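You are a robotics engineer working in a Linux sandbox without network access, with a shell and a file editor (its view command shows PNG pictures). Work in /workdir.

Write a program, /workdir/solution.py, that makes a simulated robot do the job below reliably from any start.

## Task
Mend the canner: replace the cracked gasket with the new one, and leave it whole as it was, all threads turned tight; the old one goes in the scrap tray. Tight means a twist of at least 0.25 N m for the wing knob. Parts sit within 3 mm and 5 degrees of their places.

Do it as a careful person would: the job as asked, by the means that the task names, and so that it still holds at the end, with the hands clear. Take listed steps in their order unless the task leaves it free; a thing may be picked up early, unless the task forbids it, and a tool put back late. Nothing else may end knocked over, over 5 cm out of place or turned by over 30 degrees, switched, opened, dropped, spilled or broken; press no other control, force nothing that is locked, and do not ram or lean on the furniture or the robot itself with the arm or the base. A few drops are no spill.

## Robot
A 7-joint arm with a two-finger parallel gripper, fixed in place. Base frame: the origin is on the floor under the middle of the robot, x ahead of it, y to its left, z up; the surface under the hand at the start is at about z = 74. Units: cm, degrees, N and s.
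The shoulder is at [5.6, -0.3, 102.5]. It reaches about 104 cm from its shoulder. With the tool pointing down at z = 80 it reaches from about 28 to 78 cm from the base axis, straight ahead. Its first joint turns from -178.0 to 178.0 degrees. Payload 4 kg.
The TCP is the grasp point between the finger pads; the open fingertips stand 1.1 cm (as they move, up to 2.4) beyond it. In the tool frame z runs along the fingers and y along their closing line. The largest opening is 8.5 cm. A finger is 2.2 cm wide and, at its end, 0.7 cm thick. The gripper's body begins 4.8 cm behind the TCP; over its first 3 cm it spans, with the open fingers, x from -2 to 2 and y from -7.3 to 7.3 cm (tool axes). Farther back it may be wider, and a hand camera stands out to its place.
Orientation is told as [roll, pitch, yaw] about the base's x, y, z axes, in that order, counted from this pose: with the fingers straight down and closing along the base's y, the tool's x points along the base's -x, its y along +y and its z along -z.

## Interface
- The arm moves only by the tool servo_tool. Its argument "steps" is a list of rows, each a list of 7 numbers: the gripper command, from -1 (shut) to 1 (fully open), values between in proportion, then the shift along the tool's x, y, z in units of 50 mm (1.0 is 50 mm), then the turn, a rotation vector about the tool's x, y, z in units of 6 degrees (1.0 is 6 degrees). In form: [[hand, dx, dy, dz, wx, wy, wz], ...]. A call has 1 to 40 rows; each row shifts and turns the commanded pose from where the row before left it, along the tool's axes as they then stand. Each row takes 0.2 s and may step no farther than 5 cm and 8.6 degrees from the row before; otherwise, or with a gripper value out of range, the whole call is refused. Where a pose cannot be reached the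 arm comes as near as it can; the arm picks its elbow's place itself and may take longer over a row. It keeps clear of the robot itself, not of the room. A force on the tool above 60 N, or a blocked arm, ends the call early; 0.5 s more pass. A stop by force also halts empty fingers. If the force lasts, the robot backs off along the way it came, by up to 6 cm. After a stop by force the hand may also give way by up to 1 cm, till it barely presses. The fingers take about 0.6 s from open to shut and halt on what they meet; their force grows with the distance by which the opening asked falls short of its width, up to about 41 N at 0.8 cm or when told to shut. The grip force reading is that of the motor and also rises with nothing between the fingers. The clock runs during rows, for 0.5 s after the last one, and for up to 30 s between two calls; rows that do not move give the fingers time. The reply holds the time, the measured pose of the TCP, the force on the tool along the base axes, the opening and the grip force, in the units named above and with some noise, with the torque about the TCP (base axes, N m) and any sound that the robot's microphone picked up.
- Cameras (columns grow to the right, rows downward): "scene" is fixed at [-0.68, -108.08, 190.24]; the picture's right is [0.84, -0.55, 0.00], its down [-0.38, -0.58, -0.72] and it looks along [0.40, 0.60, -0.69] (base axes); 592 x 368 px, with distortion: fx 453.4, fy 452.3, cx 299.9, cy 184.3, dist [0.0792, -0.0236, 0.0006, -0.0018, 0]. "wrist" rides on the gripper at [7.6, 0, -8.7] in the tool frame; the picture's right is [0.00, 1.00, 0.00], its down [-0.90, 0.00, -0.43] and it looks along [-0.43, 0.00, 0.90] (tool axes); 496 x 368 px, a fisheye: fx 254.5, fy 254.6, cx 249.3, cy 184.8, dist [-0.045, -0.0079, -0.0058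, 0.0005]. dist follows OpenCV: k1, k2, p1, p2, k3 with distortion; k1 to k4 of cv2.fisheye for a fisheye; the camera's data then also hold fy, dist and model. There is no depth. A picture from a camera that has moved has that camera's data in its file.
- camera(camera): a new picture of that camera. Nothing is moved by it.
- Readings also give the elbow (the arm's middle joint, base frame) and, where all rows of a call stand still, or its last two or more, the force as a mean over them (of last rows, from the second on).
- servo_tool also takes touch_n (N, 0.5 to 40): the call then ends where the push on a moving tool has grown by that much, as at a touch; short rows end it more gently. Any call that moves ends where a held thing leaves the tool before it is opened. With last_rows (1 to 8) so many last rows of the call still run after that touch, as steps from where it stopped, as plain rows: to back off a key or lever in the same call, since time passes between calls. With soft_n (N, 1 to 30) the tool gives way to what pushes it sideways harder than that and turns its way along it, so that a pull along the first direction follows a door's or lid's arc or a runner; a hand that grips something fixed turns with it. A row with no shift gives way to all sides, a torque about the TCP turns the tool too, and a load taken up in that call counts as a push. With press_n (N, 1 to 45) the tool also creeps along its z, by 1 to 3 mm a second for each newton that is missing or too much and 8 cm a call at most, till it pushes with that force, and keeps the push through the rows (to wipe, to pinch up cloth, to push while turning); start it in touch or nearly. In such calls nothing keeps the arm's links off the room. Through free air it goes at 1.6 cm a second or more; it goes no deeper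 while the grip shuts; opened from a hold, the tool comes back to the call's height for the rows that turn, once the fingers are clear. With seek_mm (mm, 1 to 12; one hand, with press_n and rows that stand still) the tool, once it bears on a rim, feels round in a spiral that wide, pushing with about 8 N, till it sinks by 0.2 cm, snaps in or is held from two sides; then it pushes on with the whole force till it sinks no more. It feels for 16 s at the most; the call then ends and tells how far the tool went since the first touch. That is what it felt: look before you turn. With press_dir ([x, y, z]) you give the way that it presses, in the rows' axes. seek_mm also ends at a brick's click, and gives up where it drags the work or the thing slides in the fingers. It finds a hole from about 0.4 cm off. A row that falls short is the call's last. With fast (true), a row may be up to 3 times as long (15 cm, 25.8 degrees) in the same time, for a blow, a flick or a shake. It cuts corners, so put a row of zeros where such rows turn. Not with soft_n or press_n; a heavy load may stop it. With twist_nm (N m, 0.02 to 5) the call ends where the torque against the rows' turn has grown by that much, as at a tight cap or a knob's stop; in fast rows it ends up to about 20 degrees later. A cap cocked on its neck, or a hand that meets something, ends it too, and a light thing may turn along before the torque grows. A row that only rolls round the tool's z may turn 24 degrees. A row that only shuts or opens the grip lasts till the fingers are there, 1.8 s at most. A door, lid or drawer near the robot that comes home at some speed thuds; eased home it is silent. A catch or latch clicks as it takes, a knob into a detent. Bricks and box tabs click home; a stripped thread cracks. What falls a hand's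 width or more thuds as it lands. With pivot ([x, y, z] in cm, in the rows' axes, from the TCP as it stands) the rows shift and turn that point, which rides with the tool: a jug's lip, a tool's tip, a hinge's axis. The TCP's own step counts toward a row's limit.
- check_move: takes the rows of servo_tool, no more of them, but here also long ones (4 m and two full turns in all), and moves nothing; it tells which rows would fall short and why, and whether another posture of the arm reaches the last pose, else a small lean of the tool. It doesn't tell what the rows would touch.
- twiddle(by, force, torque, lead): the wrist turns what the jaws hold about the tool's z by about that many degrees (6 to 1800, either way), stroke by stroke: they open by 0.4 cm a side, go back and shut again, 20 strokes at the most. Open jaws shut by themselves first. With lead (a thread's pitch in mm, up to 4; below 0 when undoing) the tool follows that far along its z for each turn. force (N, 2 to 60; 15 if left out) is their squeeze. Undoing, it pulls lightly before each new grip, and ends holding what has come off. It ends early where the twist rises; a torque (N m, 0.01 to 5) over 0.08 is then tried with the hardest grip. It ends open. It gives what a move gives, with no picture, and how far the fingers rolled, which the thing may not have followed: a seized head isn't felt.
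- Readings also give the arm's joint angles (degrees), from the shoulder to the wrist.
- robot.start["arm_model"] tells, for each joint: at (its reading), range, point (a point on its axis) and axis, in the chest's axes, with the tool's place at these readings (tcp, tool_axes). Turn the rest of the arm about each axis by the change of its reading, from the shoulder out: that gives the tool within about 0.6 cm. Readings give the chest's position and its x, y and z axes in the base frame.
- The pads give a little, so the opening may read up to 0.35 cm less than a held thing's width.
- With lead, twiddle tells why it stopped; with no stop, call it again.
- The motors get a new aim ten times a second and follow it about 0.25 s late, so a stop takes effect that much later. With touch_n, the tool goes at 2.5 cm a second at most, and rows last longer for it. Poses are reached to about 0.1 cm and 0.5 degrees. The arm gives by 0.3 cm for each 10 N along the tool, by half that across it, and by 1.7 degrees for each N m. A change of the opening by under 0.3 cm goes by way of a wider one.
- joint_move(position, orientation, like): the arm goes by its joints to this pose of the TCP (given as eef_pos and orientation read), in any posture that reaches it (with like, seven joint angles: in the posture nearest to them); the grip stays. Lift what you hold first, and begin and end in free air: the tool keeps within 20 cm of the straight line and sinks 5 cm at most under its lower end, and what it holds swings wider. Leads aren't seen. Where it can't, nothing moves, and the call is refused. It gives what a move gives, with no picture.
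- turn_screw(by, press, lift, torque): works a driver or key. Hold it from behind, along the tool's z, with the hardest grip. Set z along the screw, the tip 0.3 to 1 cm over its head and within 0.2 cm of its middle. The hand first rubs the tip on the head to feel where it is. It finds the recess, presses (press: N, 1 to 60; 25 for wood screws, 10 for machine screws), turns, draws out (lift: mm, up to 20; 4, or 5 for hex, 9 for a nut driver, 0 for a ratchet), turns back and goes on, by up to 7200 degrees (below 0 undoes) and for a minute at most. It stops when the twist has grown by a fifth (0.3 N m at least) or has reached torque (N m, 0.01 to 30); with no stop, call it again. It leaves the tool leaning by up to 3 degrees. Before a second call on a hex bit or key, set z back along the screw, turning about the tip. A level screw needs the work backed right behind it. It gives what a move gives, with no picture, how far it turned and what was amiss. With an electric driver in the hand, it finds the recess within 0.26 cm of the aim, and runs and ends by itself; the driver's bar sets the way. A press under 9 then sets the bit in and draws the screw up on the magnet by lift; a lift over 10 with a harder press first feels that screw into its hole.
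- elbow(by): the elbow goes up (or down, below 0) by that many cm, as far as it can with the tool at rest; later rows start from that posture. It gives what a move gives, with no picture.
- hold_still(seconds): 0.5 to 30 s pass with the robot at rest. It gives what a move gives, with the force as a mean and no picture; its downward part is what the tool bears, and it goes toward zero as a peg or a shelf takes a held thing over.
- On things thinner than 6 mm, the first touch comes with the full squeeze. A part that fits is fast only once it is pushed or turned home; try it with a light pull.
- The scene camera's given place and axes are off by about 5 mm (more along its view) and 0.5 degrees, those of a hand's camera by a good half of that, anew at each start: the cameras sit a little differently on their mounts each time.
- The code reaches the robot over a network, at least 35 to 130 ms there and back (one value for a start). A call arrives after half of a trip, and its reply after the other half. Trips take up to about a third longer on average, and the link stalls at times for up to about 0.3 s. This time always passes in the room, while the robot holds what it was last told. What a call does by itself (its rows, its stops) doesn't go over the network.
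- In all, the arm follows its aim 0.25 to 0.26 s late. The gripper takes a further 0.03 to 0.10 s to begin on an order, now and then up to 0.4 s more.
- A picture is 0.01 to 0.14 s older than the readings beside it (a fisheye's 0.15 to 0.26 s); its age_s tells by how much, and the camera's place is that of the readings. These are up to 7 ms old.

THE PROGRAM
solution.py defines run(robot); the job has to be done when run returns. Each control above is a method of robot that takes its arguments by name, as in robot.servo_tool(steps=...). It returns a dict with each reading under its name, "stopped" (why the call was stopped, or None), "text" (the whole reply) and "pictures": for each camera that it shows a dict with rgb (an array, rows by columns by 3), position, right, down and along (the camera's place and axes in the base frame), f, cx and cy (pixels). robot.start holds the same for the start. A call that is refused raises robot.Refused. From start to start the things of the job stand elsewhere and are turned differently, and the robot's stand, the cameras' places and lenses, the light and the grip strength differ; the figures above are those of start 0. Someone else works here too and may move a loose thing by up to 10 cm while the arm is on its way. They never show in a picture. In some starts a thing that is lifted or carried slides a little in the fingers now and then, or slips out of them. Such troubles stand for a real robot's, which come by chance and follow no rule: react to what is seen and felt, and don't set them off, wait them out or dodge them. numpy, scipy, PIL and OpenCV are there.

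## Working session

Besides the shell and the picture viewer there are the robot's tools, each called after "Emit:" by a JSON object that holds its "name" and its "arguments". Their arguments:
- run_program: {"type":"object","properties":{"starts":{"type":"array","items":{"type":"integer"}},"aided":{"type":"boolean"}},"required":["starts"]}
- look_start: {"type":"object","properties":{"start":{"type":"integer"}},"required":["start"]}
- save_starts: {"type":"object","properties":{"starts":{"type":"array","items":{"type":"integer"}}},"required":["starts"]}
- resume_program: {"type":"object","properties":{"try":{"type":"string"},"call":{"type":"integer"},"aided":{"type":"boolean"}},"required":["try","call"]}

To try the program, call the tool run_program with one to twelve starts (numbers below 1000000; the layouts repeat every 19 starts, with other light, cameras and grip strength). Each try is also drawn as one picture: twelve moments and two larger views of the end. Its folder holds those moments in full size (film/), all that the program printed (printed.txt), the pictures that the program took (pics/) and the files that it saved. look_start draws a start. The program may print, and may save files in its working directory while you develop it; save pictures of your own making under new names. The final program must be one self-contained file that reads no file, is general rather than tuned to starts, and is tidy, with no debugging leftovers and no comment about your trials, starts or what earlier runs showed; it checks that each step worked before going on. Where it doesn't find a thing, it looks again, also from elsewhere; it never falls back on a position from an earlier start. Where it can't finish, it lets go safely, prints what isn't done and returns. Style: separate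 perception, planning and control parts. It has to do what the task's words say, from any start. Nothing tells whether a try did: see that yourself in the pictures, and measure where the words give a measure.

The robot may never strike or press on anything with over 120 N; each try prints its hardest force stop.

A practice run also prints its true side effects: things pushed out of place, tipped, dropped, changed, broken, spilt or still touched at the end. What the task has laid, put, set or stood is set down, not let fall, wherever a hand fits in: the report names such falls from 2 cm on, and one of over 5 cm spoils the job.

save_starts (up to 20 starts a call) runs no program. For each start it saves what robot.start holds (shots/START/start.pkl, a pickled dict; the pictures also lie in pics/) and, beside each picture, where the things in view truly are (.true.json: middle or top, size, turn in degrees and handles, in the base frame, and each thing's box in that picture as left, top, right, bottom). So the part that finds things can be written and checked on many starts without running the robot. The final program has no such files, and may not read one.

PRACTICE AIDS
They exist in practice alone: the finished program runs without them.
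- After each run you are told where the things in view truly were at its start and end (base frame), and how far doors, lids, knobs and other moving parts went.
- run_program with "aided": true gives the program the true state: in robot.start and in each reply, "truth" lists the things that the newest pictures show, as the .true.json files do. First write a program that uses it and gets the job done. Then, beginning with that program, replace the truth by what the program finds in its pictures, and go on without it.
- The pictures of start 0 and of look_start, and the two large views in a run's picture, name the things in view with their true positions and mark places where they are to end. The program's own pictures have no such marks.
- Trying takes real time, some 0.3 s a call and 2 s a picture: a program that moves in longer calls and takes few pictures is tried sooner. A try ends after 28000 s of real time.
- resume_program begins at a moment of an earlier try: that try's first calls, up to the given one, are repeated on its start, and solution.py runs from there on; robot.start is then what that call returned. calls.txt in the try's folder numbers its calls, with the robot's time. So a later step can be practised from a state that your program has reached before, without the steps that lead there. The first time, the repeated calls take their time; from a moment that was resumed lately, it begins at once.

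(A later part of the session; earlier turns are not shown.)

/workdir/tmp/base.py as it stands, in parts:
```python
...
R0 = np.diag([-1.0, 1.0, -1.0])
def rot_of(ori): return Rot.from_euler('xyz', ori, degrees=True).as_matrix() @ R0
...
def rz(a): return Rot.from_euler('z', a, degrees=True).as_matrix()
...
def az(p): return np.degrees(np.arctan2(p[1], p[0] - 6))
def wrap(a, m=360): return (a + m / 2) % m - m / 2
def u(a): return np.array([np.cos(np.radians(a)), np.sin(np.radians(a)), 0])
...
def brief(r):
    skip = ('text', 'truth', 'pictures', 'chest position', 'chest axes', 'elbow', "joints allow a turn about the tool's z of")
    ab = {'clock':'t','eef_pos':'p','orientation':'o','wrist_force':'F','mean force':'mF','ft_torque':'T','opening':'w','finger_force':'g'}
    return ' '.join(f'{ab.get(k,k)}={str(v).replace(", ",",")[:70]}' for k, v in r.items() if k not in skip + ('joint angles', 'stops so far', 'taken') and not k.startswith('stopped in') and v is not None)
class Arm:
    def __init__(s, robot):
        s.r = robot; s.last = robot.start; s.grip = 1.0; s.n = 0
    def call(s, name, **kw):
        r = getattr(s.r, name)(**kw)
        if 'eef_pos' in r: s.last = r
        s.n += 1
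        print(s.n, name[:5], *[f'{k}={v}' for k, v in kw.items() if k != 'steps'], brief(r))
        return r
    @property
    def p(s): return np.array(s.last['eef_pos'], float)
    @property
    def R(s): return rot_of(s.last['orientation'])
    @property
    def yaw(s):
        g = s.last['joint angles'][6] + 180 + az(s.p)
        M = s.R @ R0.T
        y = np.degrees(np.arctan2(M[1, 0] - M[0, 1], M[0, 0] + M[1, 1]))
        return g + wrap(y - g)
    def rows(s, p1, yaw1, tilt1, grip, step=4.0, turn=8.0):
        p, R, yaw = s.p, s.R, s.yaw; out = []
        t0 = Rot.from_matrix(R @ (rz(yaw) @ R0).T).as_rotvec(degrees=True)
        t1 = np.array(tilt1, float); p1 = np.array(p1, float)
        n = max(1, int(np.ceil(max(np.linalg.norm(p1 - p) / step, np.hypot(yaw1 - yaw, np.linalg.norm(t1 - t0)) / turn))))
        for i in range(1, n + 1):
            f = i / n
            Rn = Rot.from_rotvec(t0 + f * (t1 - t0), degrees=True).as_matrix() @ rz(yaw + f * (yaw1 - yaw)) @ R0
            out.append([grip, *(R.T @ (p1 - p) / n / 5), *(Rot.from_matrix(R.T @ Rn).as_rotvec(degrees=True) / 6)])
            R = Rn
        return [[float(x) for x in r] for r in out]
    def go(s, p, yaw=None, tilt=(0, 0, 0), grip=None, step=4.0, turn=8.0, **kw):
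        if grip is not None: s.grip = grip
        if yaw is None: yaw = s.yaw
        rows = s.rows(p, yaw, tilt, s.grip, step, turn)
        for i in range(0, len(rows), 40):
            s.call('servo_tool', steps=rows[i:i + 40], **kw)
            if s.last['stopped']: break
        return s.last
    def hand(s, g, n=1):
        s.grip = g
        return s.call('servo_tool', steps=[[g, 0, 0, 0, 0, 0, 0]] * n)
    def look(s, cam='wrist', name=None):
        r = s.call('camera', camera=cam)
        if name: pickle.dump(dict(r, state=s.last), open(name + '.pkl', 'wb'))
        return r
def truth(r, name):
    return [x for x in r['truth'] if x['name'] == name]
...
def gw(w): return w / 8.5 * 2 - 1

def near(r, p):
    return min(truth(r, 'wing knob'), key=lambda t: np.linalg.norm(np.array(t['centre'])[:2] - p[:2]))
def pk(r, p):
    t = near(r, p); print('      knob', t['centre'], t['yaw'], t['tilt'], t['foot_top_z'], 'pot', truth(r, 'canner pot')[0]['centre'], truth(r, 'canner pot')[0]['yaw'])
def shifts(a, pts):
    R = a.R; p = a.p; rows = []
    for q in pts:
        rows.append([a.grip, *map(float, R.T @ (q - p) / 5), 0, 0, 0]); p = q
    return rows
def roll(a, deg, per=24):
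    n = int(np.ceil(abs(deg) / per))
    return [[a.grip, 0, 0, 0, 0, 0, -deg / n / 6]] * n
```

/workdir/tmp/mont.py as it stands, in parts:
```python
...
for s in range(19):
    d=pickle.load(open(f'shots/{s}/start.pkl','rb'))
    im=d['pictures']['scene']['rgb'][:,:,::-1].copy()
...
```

View /workdir/tmp/a.png

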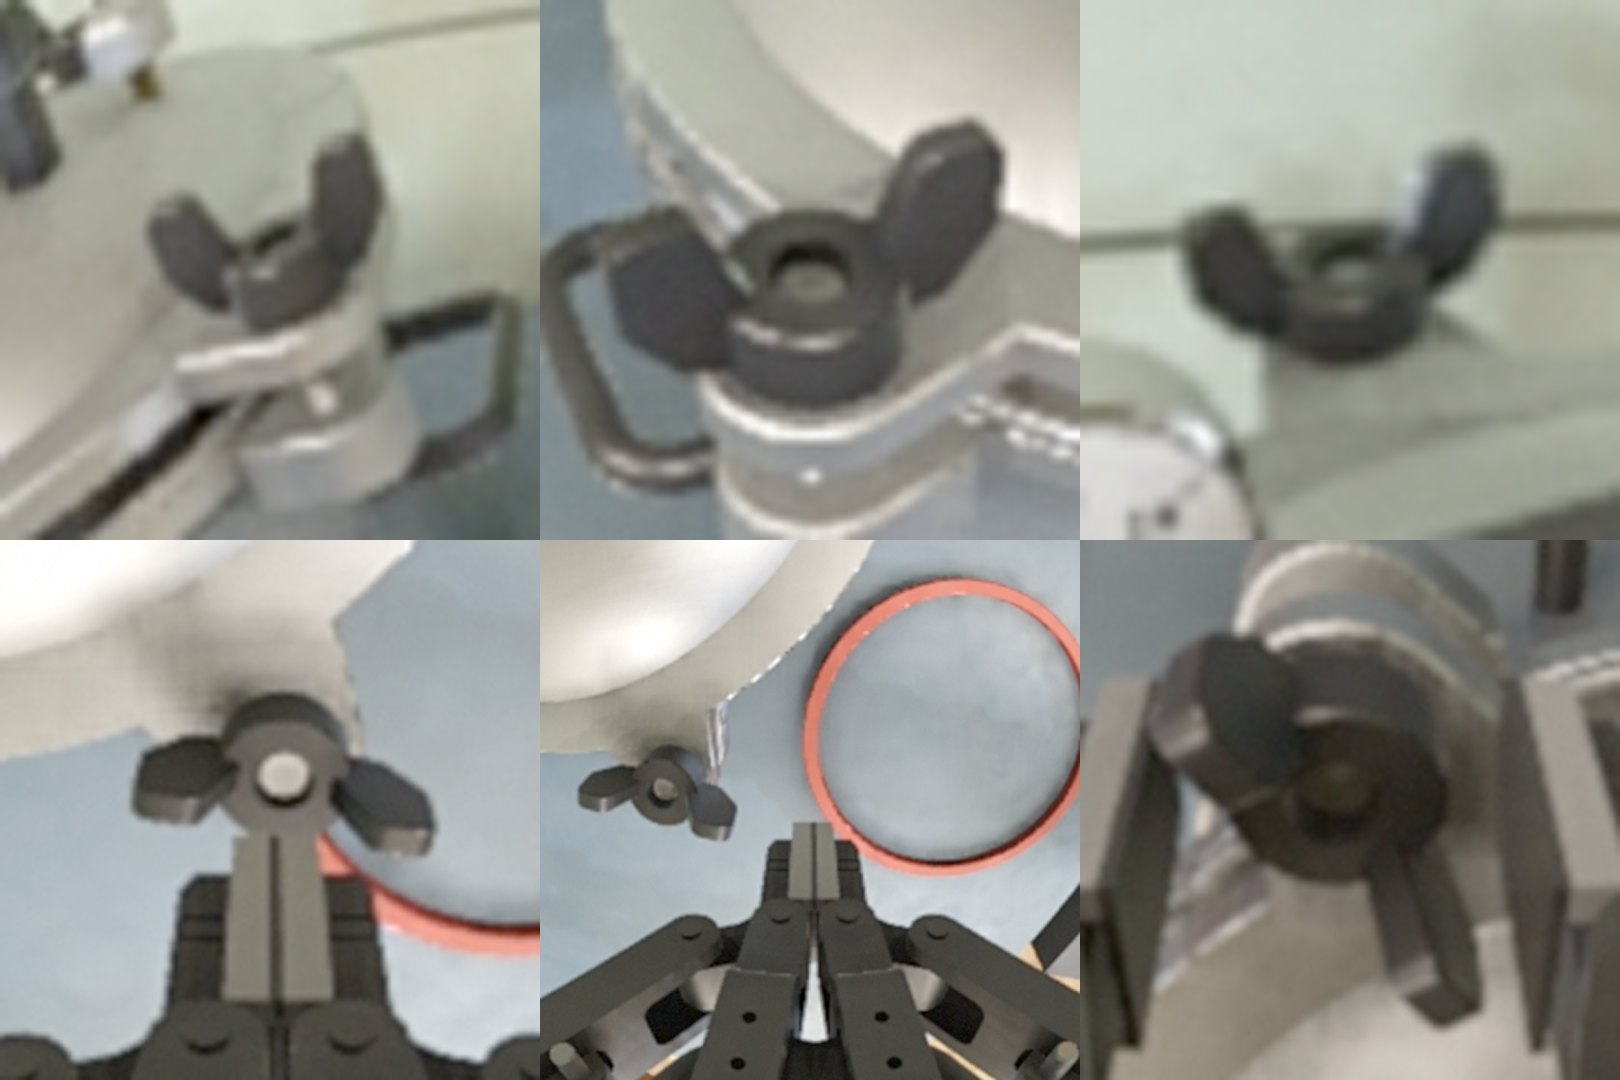

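```bash
cd /workdir; python3 - <<'E'
s=open('tmp/base.py').read()
i=s.index('class Arm:'); j=s.index('def truth(')
s=s[:i]+'''class Arm:
    def __init__(s, robot):
        s.r = robot; s.last = robot.start; s.grip = 1.0; s.n = 0
        if 'eef_pos' not in s.last: s.last = robot.hold_still(seconds=0.5)
        s.sync()
    def sync(s):
        s.cp = s.p; s.cR = s.R
    def call(s, name, **kw):
        r = getattr(s.r, name)(**kw)
        if 'eef_pos' in r: s.last = r
        s.n += 1
        print(s.n, name[:5], *[f'{k}={v}' for k, v in kw.items() if k != 'steps'], brief(r))
        return r
    @property
    def p(s): return np.array(s.last['eef_pos'], float)
    @property
    def R(s): return rot_of(s.last['orientation'])
    @property
    def yaw(s):
        g = s.last['joint angles'][6] + 180 + az(s.p)
        M = s.cR @ R0.T
        y = np.degrees(np.arctan2(M[1, 0] - M[0, 1], M[0, 0] + M[1, 1]))
        return g + wrap(y - g)
    def send(s, rows, **kw):
        for i in range(0, len(rows), 40):
            part = [[float(x) for x in r] for r in rows[i:i + 40]]
            s.call('servo_tool', steps=part, **kw)
            if s.last['stopped']:
                s.sync(); break
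            for r in part:
                s.cp = s.cp + s.cR @ np.array(r[1:4]) * 5
                s.cR = s.cR @ Rot.from_rotvec(np.array(r[4:]) * 6, degrees=True).as_matrix()
            if 'press_n' in kw or 'soft_n' in kw: s.sync()
        return s.last
    def rows(s, p1, yaw1, tilt1, grip, step=4.0, turn=8.0):
        p, R, yaw = s.cp, s.cR, s.yaw; out = []
        t0 = Rot.from_matrix(R @ (rz(yaw) @ R0).T).as_rotvec(degrees=True)
        t1 = np.array(tilt1, float); p1 = np.array(p1, float)
        n = max(1, int(np.ceil(max(np.linalg.norm(p1 - p) / step, np.hypot(yaw1 - yaw, np.linalg.norm(t1 - t0)) / turn))))
        for i in range(1, n + 1):
            f = i / n
            Rn = Rot.from_rotvec(t0 + f * (t1 - t0), degrees=True).as_matrix() @ rz(yaw + f * (yaw1 - yaw)) @ R0
            out.append([grip, *(R.T @ (p1 - p) / n / 5), *(Rot.from_matrix(R.T @ Rn).as_rotvec(degrees=True) / 6)])
            R = Rn
        return out
    def go(s, p, yaw=None, tilt=(0, 0, 0), grip=None, step=4.0, turn=8.0, still=0, **kw):
        if grip is not None: s.grip = grip
        if yaw is None: yaw = s.yaw
        return s.send(s.rows(p, yaw, tilt, s.grip, step, turn) + [[s.grip, 0, 0, 0, 0, 0, 0]] * still, **kw)
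    def hand(s, g, n=1):
        s.grip = g
        return s.send([[g, 0, 0, 0, 0, 0, 0]] * n)
    def look(s, cam='wrist', name=None):
        r = s.call('camera', camera=cam)
        if name: pickle.dump(dict(r, state=s.last), open(name + '.pkl', 'wb'))
        return r
'''+s[j:]
s=s.replace("R = a.R; p = a.p; rows = []","R = a.cR; p = a.cp; rows = []")
s+='''
def orbit(ang, yaw, d, hx=1.1, hy=0.75):
    """finger centre for which the nearest point of the finger lies at d in direction ang; ang runs with the arc length"""
    pts = []
    for k in range(4):
        c = np.array([hx * (1, -1, -1, 1)[k], hy * (1, 1, -1, -1)[k], 0])
        pts += [c + d * u(90 * k + t) for t in np.linspace(0, 90, 10)]
    pts = np.array(pts) @ rz(yaw).T
    an = np.degrees(np.arctan2(pts[:, 1], pts[:, 0]))
    r = np.interp(ang, an, np.hypot(pts[:, 0], pts[:, 1]), period=360)
    return r * u(ang)
'''
open('tmp/base.py','w').write(s)
E
cat tmp/base.py > solution.py; cat >> solution.py <<'E'
def run(robot):
    a = Arm(robot); a.grip = gw(5)
    r = robot.start
    k = near(r, np.array([50, 3])); kp = np.array(k['centre']); kp[2] = 0
    y = k['yaw'] % 180
    a.go(kp + 100 * Z, y)
    a.go(kp + 95 * Z, y, grip=gw(3.6))
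    a.go(kp + 92.3 * Z, y, step=1)
    a.hand(-1)
    a.send(roll(a, 90, 15)); pk(a.last, kp)
    a.hand(gw(3.6))
    a.go(kp + 96 * Z)
    a.grip = -1
    a.send(roll(a, -90))
    kp = np.array(near(a.last, kp)['centre']); kp[2] = 0
    ang = near(a.last, kp)['yaw'] + 110
    d = 1.55; z = 91.5 + 2.4
    a.go(kp + 96.0 * Z + orbit(ang, y, d), still=1)
    a.go(kp + z * Z + orbit(ang, y, d), touch_n=3)
    for per, turns in ((24, 1), (16, 1), (12, 1), (12, 1), (16, .5), (16, .5), (16, .5), (16, .5), (16, .5), (16, .5), (16, .5)):
        n = int(per * turns)
        pts = [kp + (z + 0.15 * i / per) * Z + orbit(ang + 360 * i / per, y, d) for i in range(1, n + 1)]
        z += 0.15 * turns; ang += 360 * turns
        a.send(shifts(a, pts)); print('   cmd', a.cp.round(2), ang % 180); pk(a.last, kp)
        if np.linalg.norm(np.array(near(a.last, kp)['centre'])[:2] - kp[:2]) > 0.5: break
    a.look(name='k2')
E
```

```text
(no output)
```

Emit:
{"name": "resume_program", "arguments": {"try": "004_start0", "call": 24, "aided": true}}

```text
start 0: the program ran to its end; ended at 70 s after 22 calls; force stops 0; side effects: none; picture: runs/007_start0/film.png
truly, at the start (base frame, cm): canner pot middle [75.1, -3.7, 82.3], turned -66.0 degrees; gasket middle [41.5, 3.2, 74.6], turned -163.0 degrees; canner lid middle [75.1, -3.7, 92.9], turned -66.0 degrees; wing knob middle [85.9, 1.2, 91.0], turned -66.0 degrees; wing knob middle [62.8, 3.5, 91.0], turned -66.0 degrees; wing knob middle [72.4, -17.7, 91.0], turned -66.0 degrees; cracked gasket middle [73.7, -4.3, 88.1], turned -66.0 degrees; canner scrap top [42.6, -47.9, 74.4], turned -90.0 degrees
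truly, at the end (base frame, cm): canner pot middle [65.1, -4.1, 82.3], turned -66.0 degrees; gasket middle [41.5, 3.2, 74.6], turned -163.0 degrees; canner lid middle [65.1, -4.1, 92.9], turned -66.0 degrees; wing knob middle [76.0, 0.7, 91.0], turned -66.0 degrees; wing knob middle [52.9, 3.2, 91.9], turned 132.0 degrees; wing knob middle [62.3, -18.1, 91.0], turned -66.0 degrees; cracked gasket middle [63.8, -4.8, 88.1], turned -66.0 degrees; canner scrap top [42.6, -47.9, 74.4], turned -90.0 degrees
63,5.81,93.7] o=[0.1,0.2,113.9] F=[0.4,0.1,0.1] T=[-0.02,0.04,0.01] w=0.01 g=29.8
11 servo t=43.0 p=[51.77,5.84,93.93] o=[0.0,0.3,114.0] F=[-0.1,1.1,1.1] T=[0.02,0.02,0.01] w=0.01 g=30.1
   cmd [51.91  5.67 94.05] 111.0
      knob [52.9, 3.1, 91.2] -34.0 0 [89.8, 92.6] pot [65.1, -4.1, 82.3] -66.0
12 servo t=46.9 p=[51.7,5.88,94.24] o=[0.0,0.3,113.9] F=[-0.4,1.1,-0.6] T=[0.05,0.05,-0.01] w=0.01 g=30.3
   cmd [51.91  5.67 94.2 ] 111.0
      knob [52.9, 3.1, 91.3] -38.0 0 [89.9, 92.7] pot [65.1, -4.1, 82.3] -66.0
13 servo t=50.6 p=[51.77,5.99,94.14] o=[0.1,0.1,114.0] F=[-1.9,2.9,0.7] T=[0.04,0.0,-0.04] w=0.01 g=29.9
   cmd [51.91  5.67 94.35] 111.0
      knob [52.9, 3.1, 91.5] -39.0 0 [90.1, 92.9] pot [65.1, -4.1, 82.3] -66.0
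14 servo t=53.6 p=[51.85,5.77,94.3] o=[-0.1,0.3,114.0] F=[0.9,1.5,-0.8] T=[0.05,-0.02,-0.01] w=0.01 g=29.8
   cmd [51.91  5.67 94.5 ] 111.0
      knob [52.9, 3.1, 91.6] -32.0 0 [90.2, 93.0] pot [65.1, -4.1, 82.3] -66.0
15 servo t=55.7 p=[53.64,0.56,94.68] o=[0.1,0.3,113.9] F=[-2.2,-1.1,0.7] T=[0.0,0.0,0.03] w=0.01 g=30.6
   cmd [53.89  0.53 94.58] 111.0
      knob [52.9, 3.1, 91.7] 143.0 0 [90.3, 93.1] pot [65.1, -4.1, 82.3] -66.0
16 servo t=57.9 p=[51.66,5.81,94.61] o=[0.0,0.3,114.0] F=[0.0,0.2,-0.4] T=[0.01,0.01,0.01] w=0.01 g=30.4
   cmd [51.91  5.67 94.65] 111.0
      knob [52.9, 3.1, 91.8] -32.0 0 [90.4, 93.2] pot [65.1, -4.1, 82.3] -66.0
17 servo t=60.0 p=[53.62,0.56,94.74] o=[0.1,0.3,113.9] F=[-1.4,-1.5,1.7] T=[0.02,0.02,-0.02] w=0.01 g=29.9
   cmd [53.89  0.53 94.73] 111.0
      knob [52.9, 3.1, 91.8] 144.0 0 [90.4, 93.2] pot [65.1, -4.1, 82.3] -66.0
18 servo t=62.2 p=[51.76,5.71,94.79] o=[-0.1,0.3,113.9] F=[0.7,0.2,0.2] T=[0.04,-0.02,0.01] w=0.01 g=30.2
   cmd [51.91  5.67 94.8 ] 111.0
      knob [52.9, 3.1, 91.9] -32.0 0 [90.5, 93.3] pot [65.1, -4.1, 82.3] -66.0
19 servo t=65.1 p=[53.72,0.63,94.88] o=[0.0,0.3,113.9] F=[0.6,-0.3,0.1] T=[-0.02,-0.02,0.01] w=0.01 g=29.5
   cmd [53.89  0.53 94.88] 111.0
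      knob [53.0, 3.1, 91.9] 146.0 0 [90.5, 93.3] pot [65.1, -4.1, 82.3] -66.0
20 servo t=67.3 p=[51.66,5.76,94.92] o=[-0.1,0.3,113.9] F=[-0.2,1.0,0.1] T=[-0.05,-0.03,0.03] w=0.01 g=30.1
   cmd [51.91  5.67 94.95] 111.0
      knob [52.9, 3.1, 91.9] -35.0 0 [90.5, 93.3] pot [65.1, -4.1, 82.3] -66.0
21 servo t=69.4 p=[53.57,0.62,95.14] o=[0.1,0.3,113.9] F=[0.8,0.3,0.0] T=[0.0,0.02,0.01] w=0.01 g=30.9
   cmd [53.89  0.53 95.03] 111.0
      knob [52.9, 3.2, 91.9] 132.0 0 [90.5, 93.3] pot [65.1, -4.1, 82.3] -66.0
22 camer camera=wrist
```

```bash
cd /workdir; cat runs/007*/printed.txt | cut -c1-200 | head -24
```

```text
1 servo t=26.8 p=[52.65,3.49,99.82] o=[-0.5,0.6,113.9] F=[-0.2,0.0,0.4] T=[-0.02,-0.01,0.0] w=5.05 g=0.0
2 servo t=27.8 p=[52.87,3.4,94.98] o=[-0.1,0.1,113.9] F=[-0.2,0.5,0.8] T=[-0.01,0.01,-0.02] w=3.63 g=0.1
3 servo t=28.9 p=[52.78,3.32,92.29] o=[-0.2,0.1,113.9] F=[0.4,-0.6,0.9] T=[0.0,-0.01,0.02] w=3.63 g=0.1
4 servo t=29.9 p=[52.8,3.34,92.28] o=[-0.2,0.1,113.9] F=[1.0,-0.1,-0.6] mF=[0.48,0.22,0.22] T=[0.0,-0.01,0.0] w=2.39 g=41.1
5 servo t=31.9 p=[52.75,3.06,92.29] o=[0.4,0.3,-156.0] F=[1.0,-2.5,0.0] T=[0.06,0.01,-0.04] w=2.25 g=41.3
      knob [52.9, 3.1, 91.0] 1.0 0 [89.6, 92.4] pot [65.1, -4.1, 82.3] -66.0
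6 servo t=32.8 p=[52.71,3.2,92.28] o=[0.3,0.3,-156.0] F=[0.4,1.2,-0.4] mF=[-0.01,0.09,0.05] T=[0.02,-0.04,-0.05] w=3.64 g=0.0
7 servo t=33.6 p=[52.65,3.14,96.06] o=[0.4,0.4,-156.0] F=[0.1,0.2,-0.2] T=[0.06,0.01,0.01] w=3.64 g=0.0
8 servo t=35.2 p=[52.78,3.28,95.9] o=[0.1,0.2,113.6] F=[0.6,-0.1,-0.4] T=[-0.01,-0.02,0.01] w=0.01 g=30.1
9 servo t=36.2 p=[51.6,5.8,95.85] o=[0.2,0.3,113.9] F=[0.4,-0.2,0.5] T=[0.02,0.01,-0.03] w=0.01 g=30.3
10 servo touch_n=3 t=37.6 p=[51.63,5.81,93.7] o=[0.1,0.2,113.9] F=[0.4,0.1,0.1] T=[-0.02,0.04,0.01] w=0.01 g=29.8
11 servo t=43.0 p=[51.77,5.84,93.93] o=[0.0,0.3,114.0] F=[-0.1,1.1,1.1] T=[0.02,0.02,0.01] w=0.01 g=30.1
   cmd [51.91  5.67 94.05] 111.0
      knob [52.9, 3.1, 91.2] -34.0 0 [89.8, 92.6] pot [65.1, -4.1, 82.3] -66.0
12 servo t=46.9 p=[51.7,5.88,94.24] o=[0.0,0.3,113.9] F=[-0.4,1.1,-0.6] T=[0.05,0.05,-0.01] w=0.01 g=30.3
   cmd [51.91  5.67 94.2 ] 111.0
      knob [52.9, 3.1, 91.3] -38.0 0 [89.9, 92.7] pot [65.1, -4.1, 82.3] -66.0
13 servo t=50.6 p=[51.77,5.99,94.14] o=[0.1,0.1,114.0] F=[-1.9,2.9,0.7] T=[0.04,0.0,-0.04] w=0.01 g=29.9
   cmd [51.91  5.67 94.35] 111.0
      knob [52.9, 3.1, 91.5] -39.0 0 [90.1, 92.9] pot [65.1, -4.1, 82.3] -66.0
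14 servo t=53.6 p=[51.85,5.77,94.3] o=[-0.1,0.3,114.0] F=[0.9,1.5,-0.8] T=[0.05,-0.02,-0.01] w=0.01 g=29.8
   cmd [51.91  5.67 94.5 ] 111.0
      knob [52.9, 3.1, 91.6] -32.0 0 [90.2, 93.0] pot [65.1, -4.1, 82.3] -66.0
15 servo t=55.7 p=[53.64,0.56,94.68] o=[0.1,0.3,113.9] F=[-2.2,-1.1,0.7] T=[0.0,0.0,0.03] w=0.01 g=30.6
```

```bash
cd /workdir; cat > tmp/cam.py <<'E'
import numpy as np, cv2, json, pickle
class Cam:
    def __init__(s, pic):
        s.rgb = np.asarray(pic['rgb']); s.pos = np.array(pic['position'], float)
        M = np.array([pic['right'], pic['down'], pic['along']], float)
        U, _, V = np.linalg.svd(M); s.M = U @ V
        s.f = np.array([pic['f'], pic.get('fy', pic['f'])]); s.c = np.array([pic['cx'], pic['cy']])
        s.k = np.array(pic.get('dist', np.zeros(5)), float); s.fish = pic.get('model') == 'fisheye'
    def project(s, P):
        q = (np.asarray(P, float) - s.pos) @ s.M.T
        k = s.k
        if s.fish:
            r = np.hypot(q[..., 0], q[..., 1]) + 1e-9; t = np.arctan2(r, q[..., 2]); t2 = t * t
            d = t * (1 + t2 * (k[0] + t2 * (k[1] + t2 * (k[2] + t2 * k[3]))))
            xy = q[..., :2] * (d / r)[..., None]; bad = t > 1.25
        else:
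            z = np.maximum(q[..., 2], 1e-3); x, y = q[..., 0] / z, q[..., 1] / z; r2 = x * x + y * y
            g = 1 + r2 * (k[0] + r2 * (k[1] + r2 * k[4]))
            xy = np.stack([x * g + 2 * k[2] * x * y + k[3] * (r2 + 2 * x * x), y * g + k[2] * (r2 + 2 * y * y) + 2 * k[3] * x * y], -1); bad = r2 > 1.2
        uv = xy * s.f + s.c
        uv[bad] = -1e4
        return uv
    def top(s, z, x0, x1, y0, y1, res):
        xs = np.arange(x1, x0, -res); ys = np.arange(y1, y0, -res)
        X, Y = np.meshgrid(xs, ys, indexing='ij')
        uv = s.project(np.stack([X, Y, np.full_like(X, z)], -1)).astype(np.float32)
        return cv2.remap(s.rgb, uv[..., 0], uv[..., 1], cv2.INTER_CUBIC)
def load(png):
    d = json.load(open(png[:-4] + '.json')); d['rgb'] = cv2.imread(png)[:, :, ::-1].copy(); return d
E
cat > tmp/t1.py <<'E'
import sys; sys.path.insert(0,'tmp')
from cam import *
ims=[]
for s in range(19):
    d=pickle.load(open(f'shots/{s}/start.pkl','rb'))
    im=Cam(d['pictures']['scene']).top(74,0,110,-110,90,0.45)[:,:,::-1].copy()
    for x in range(0,110,20): cv2.line(im,(0,int((110-x)/.45)),(8,int((110-x)/.45)),(0,0,255))
    for y in range(-100,90,20): cv2.line(im,(int((90-y)/.45),0),(int((90-y)/.45),8 if y else 25),(0,0,255))
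    cv2.circle(im,(200,int(104/.45)),int(66/.45),(0,255,0))
    cv2.putText(im,str(s),(12,25),0,0.7,(0,255,255),2); ims.append(im)
ims.append(ims[0]*0)
cv2.imwrite('tmp/a.png',np.vstack([np.hstack(ims[i:i+4]) for i in range(0,20,4)]))
E
python3 tmp/t1.py
```

```text
(no output)
```

View /workdir/tmp/a.png

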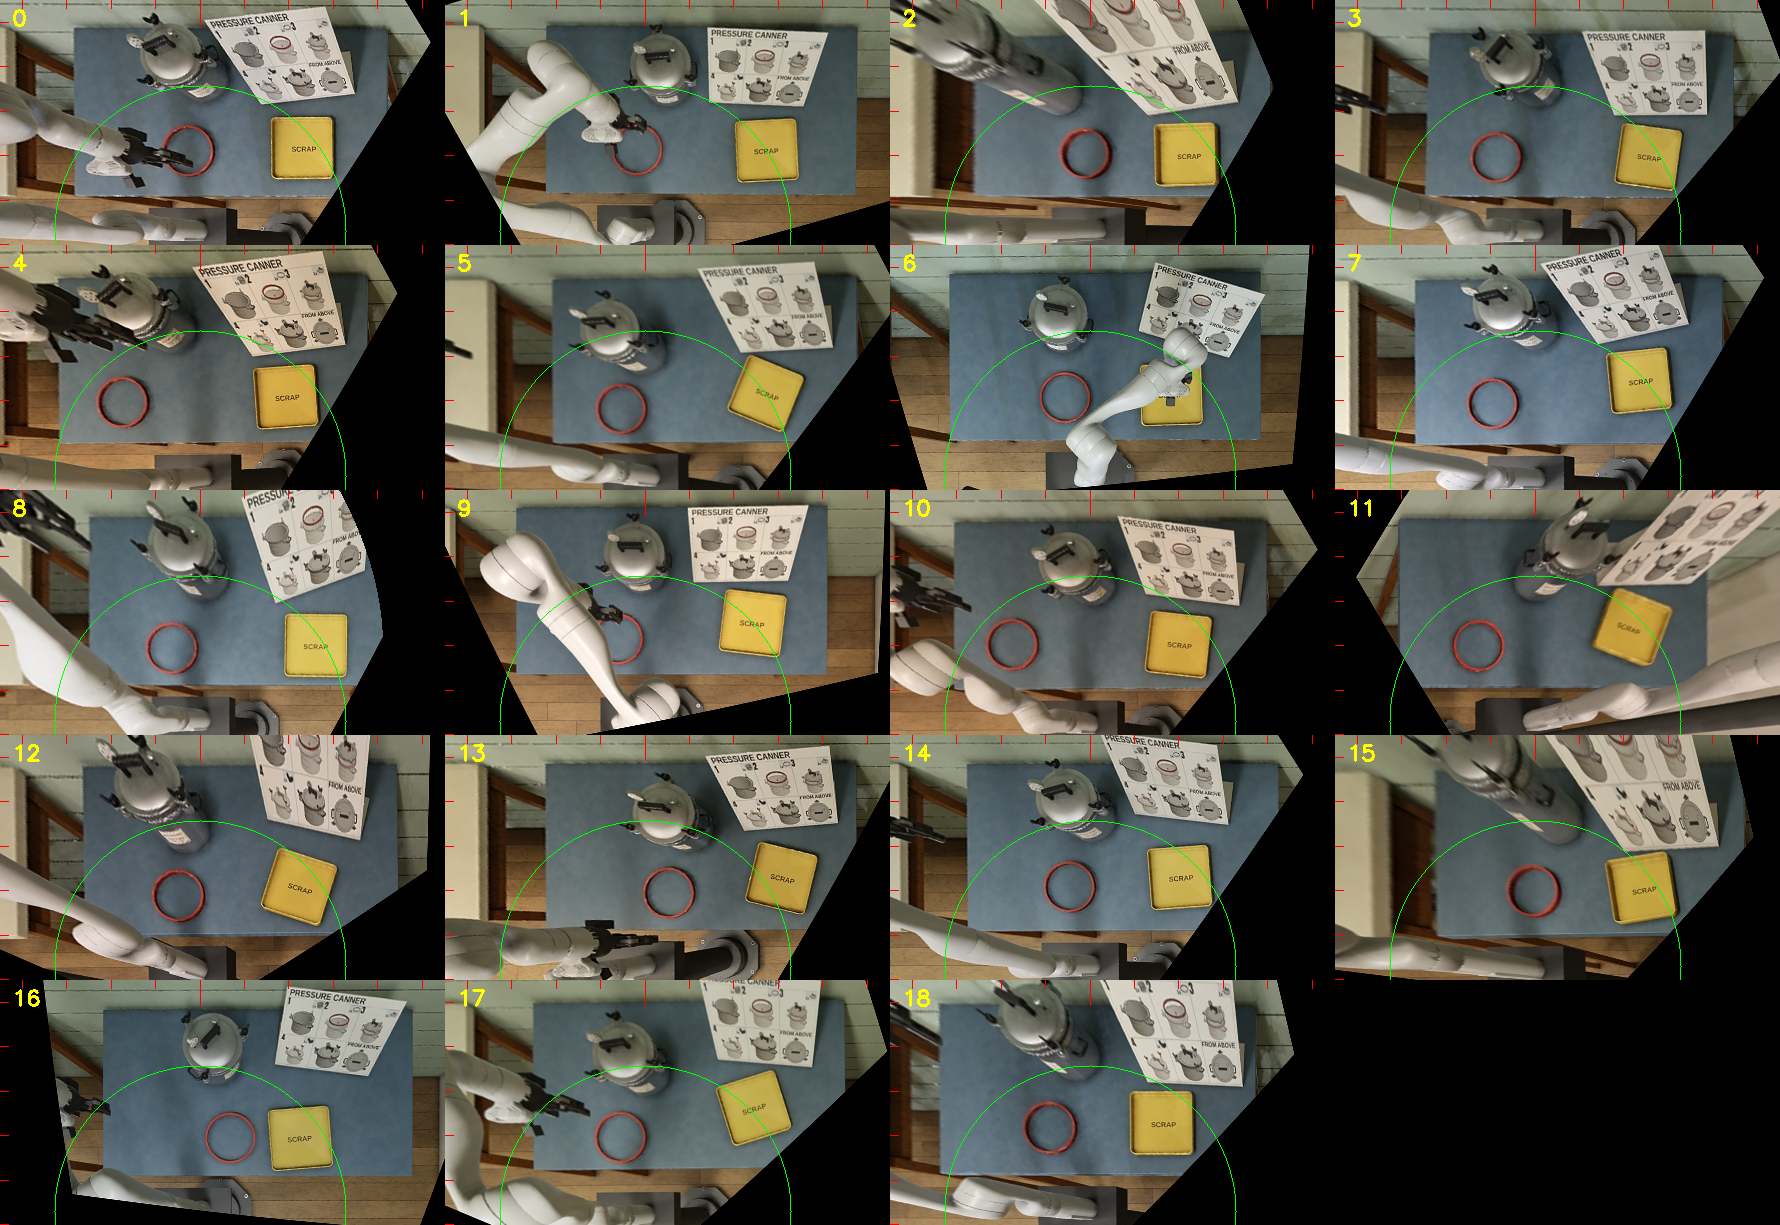

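```bash
cd /workdir; cat tmp/base.py > solution.py; cat >> solution.py <<'E'
def run(robot):
    a = Arm(robot)
    c = np.array(truth(robot.start, 'cracked gasket')[0]['centre']); c[2] = 0
    a.send(roll(a, 180 - a.yaw))
    T = (0, -25, 0)
    a.go([48, 18, 120], 180, T, step=5, still=1); a.look(name='s1')
    a.go([48, -22, 120], 180, T, step=5, still=1); a.look(name='s2')
    a.go(c + [-6, 0, 106], 180, T, step=5, still=1); a.look(name='s3')
E
```

```text
(no output)
```

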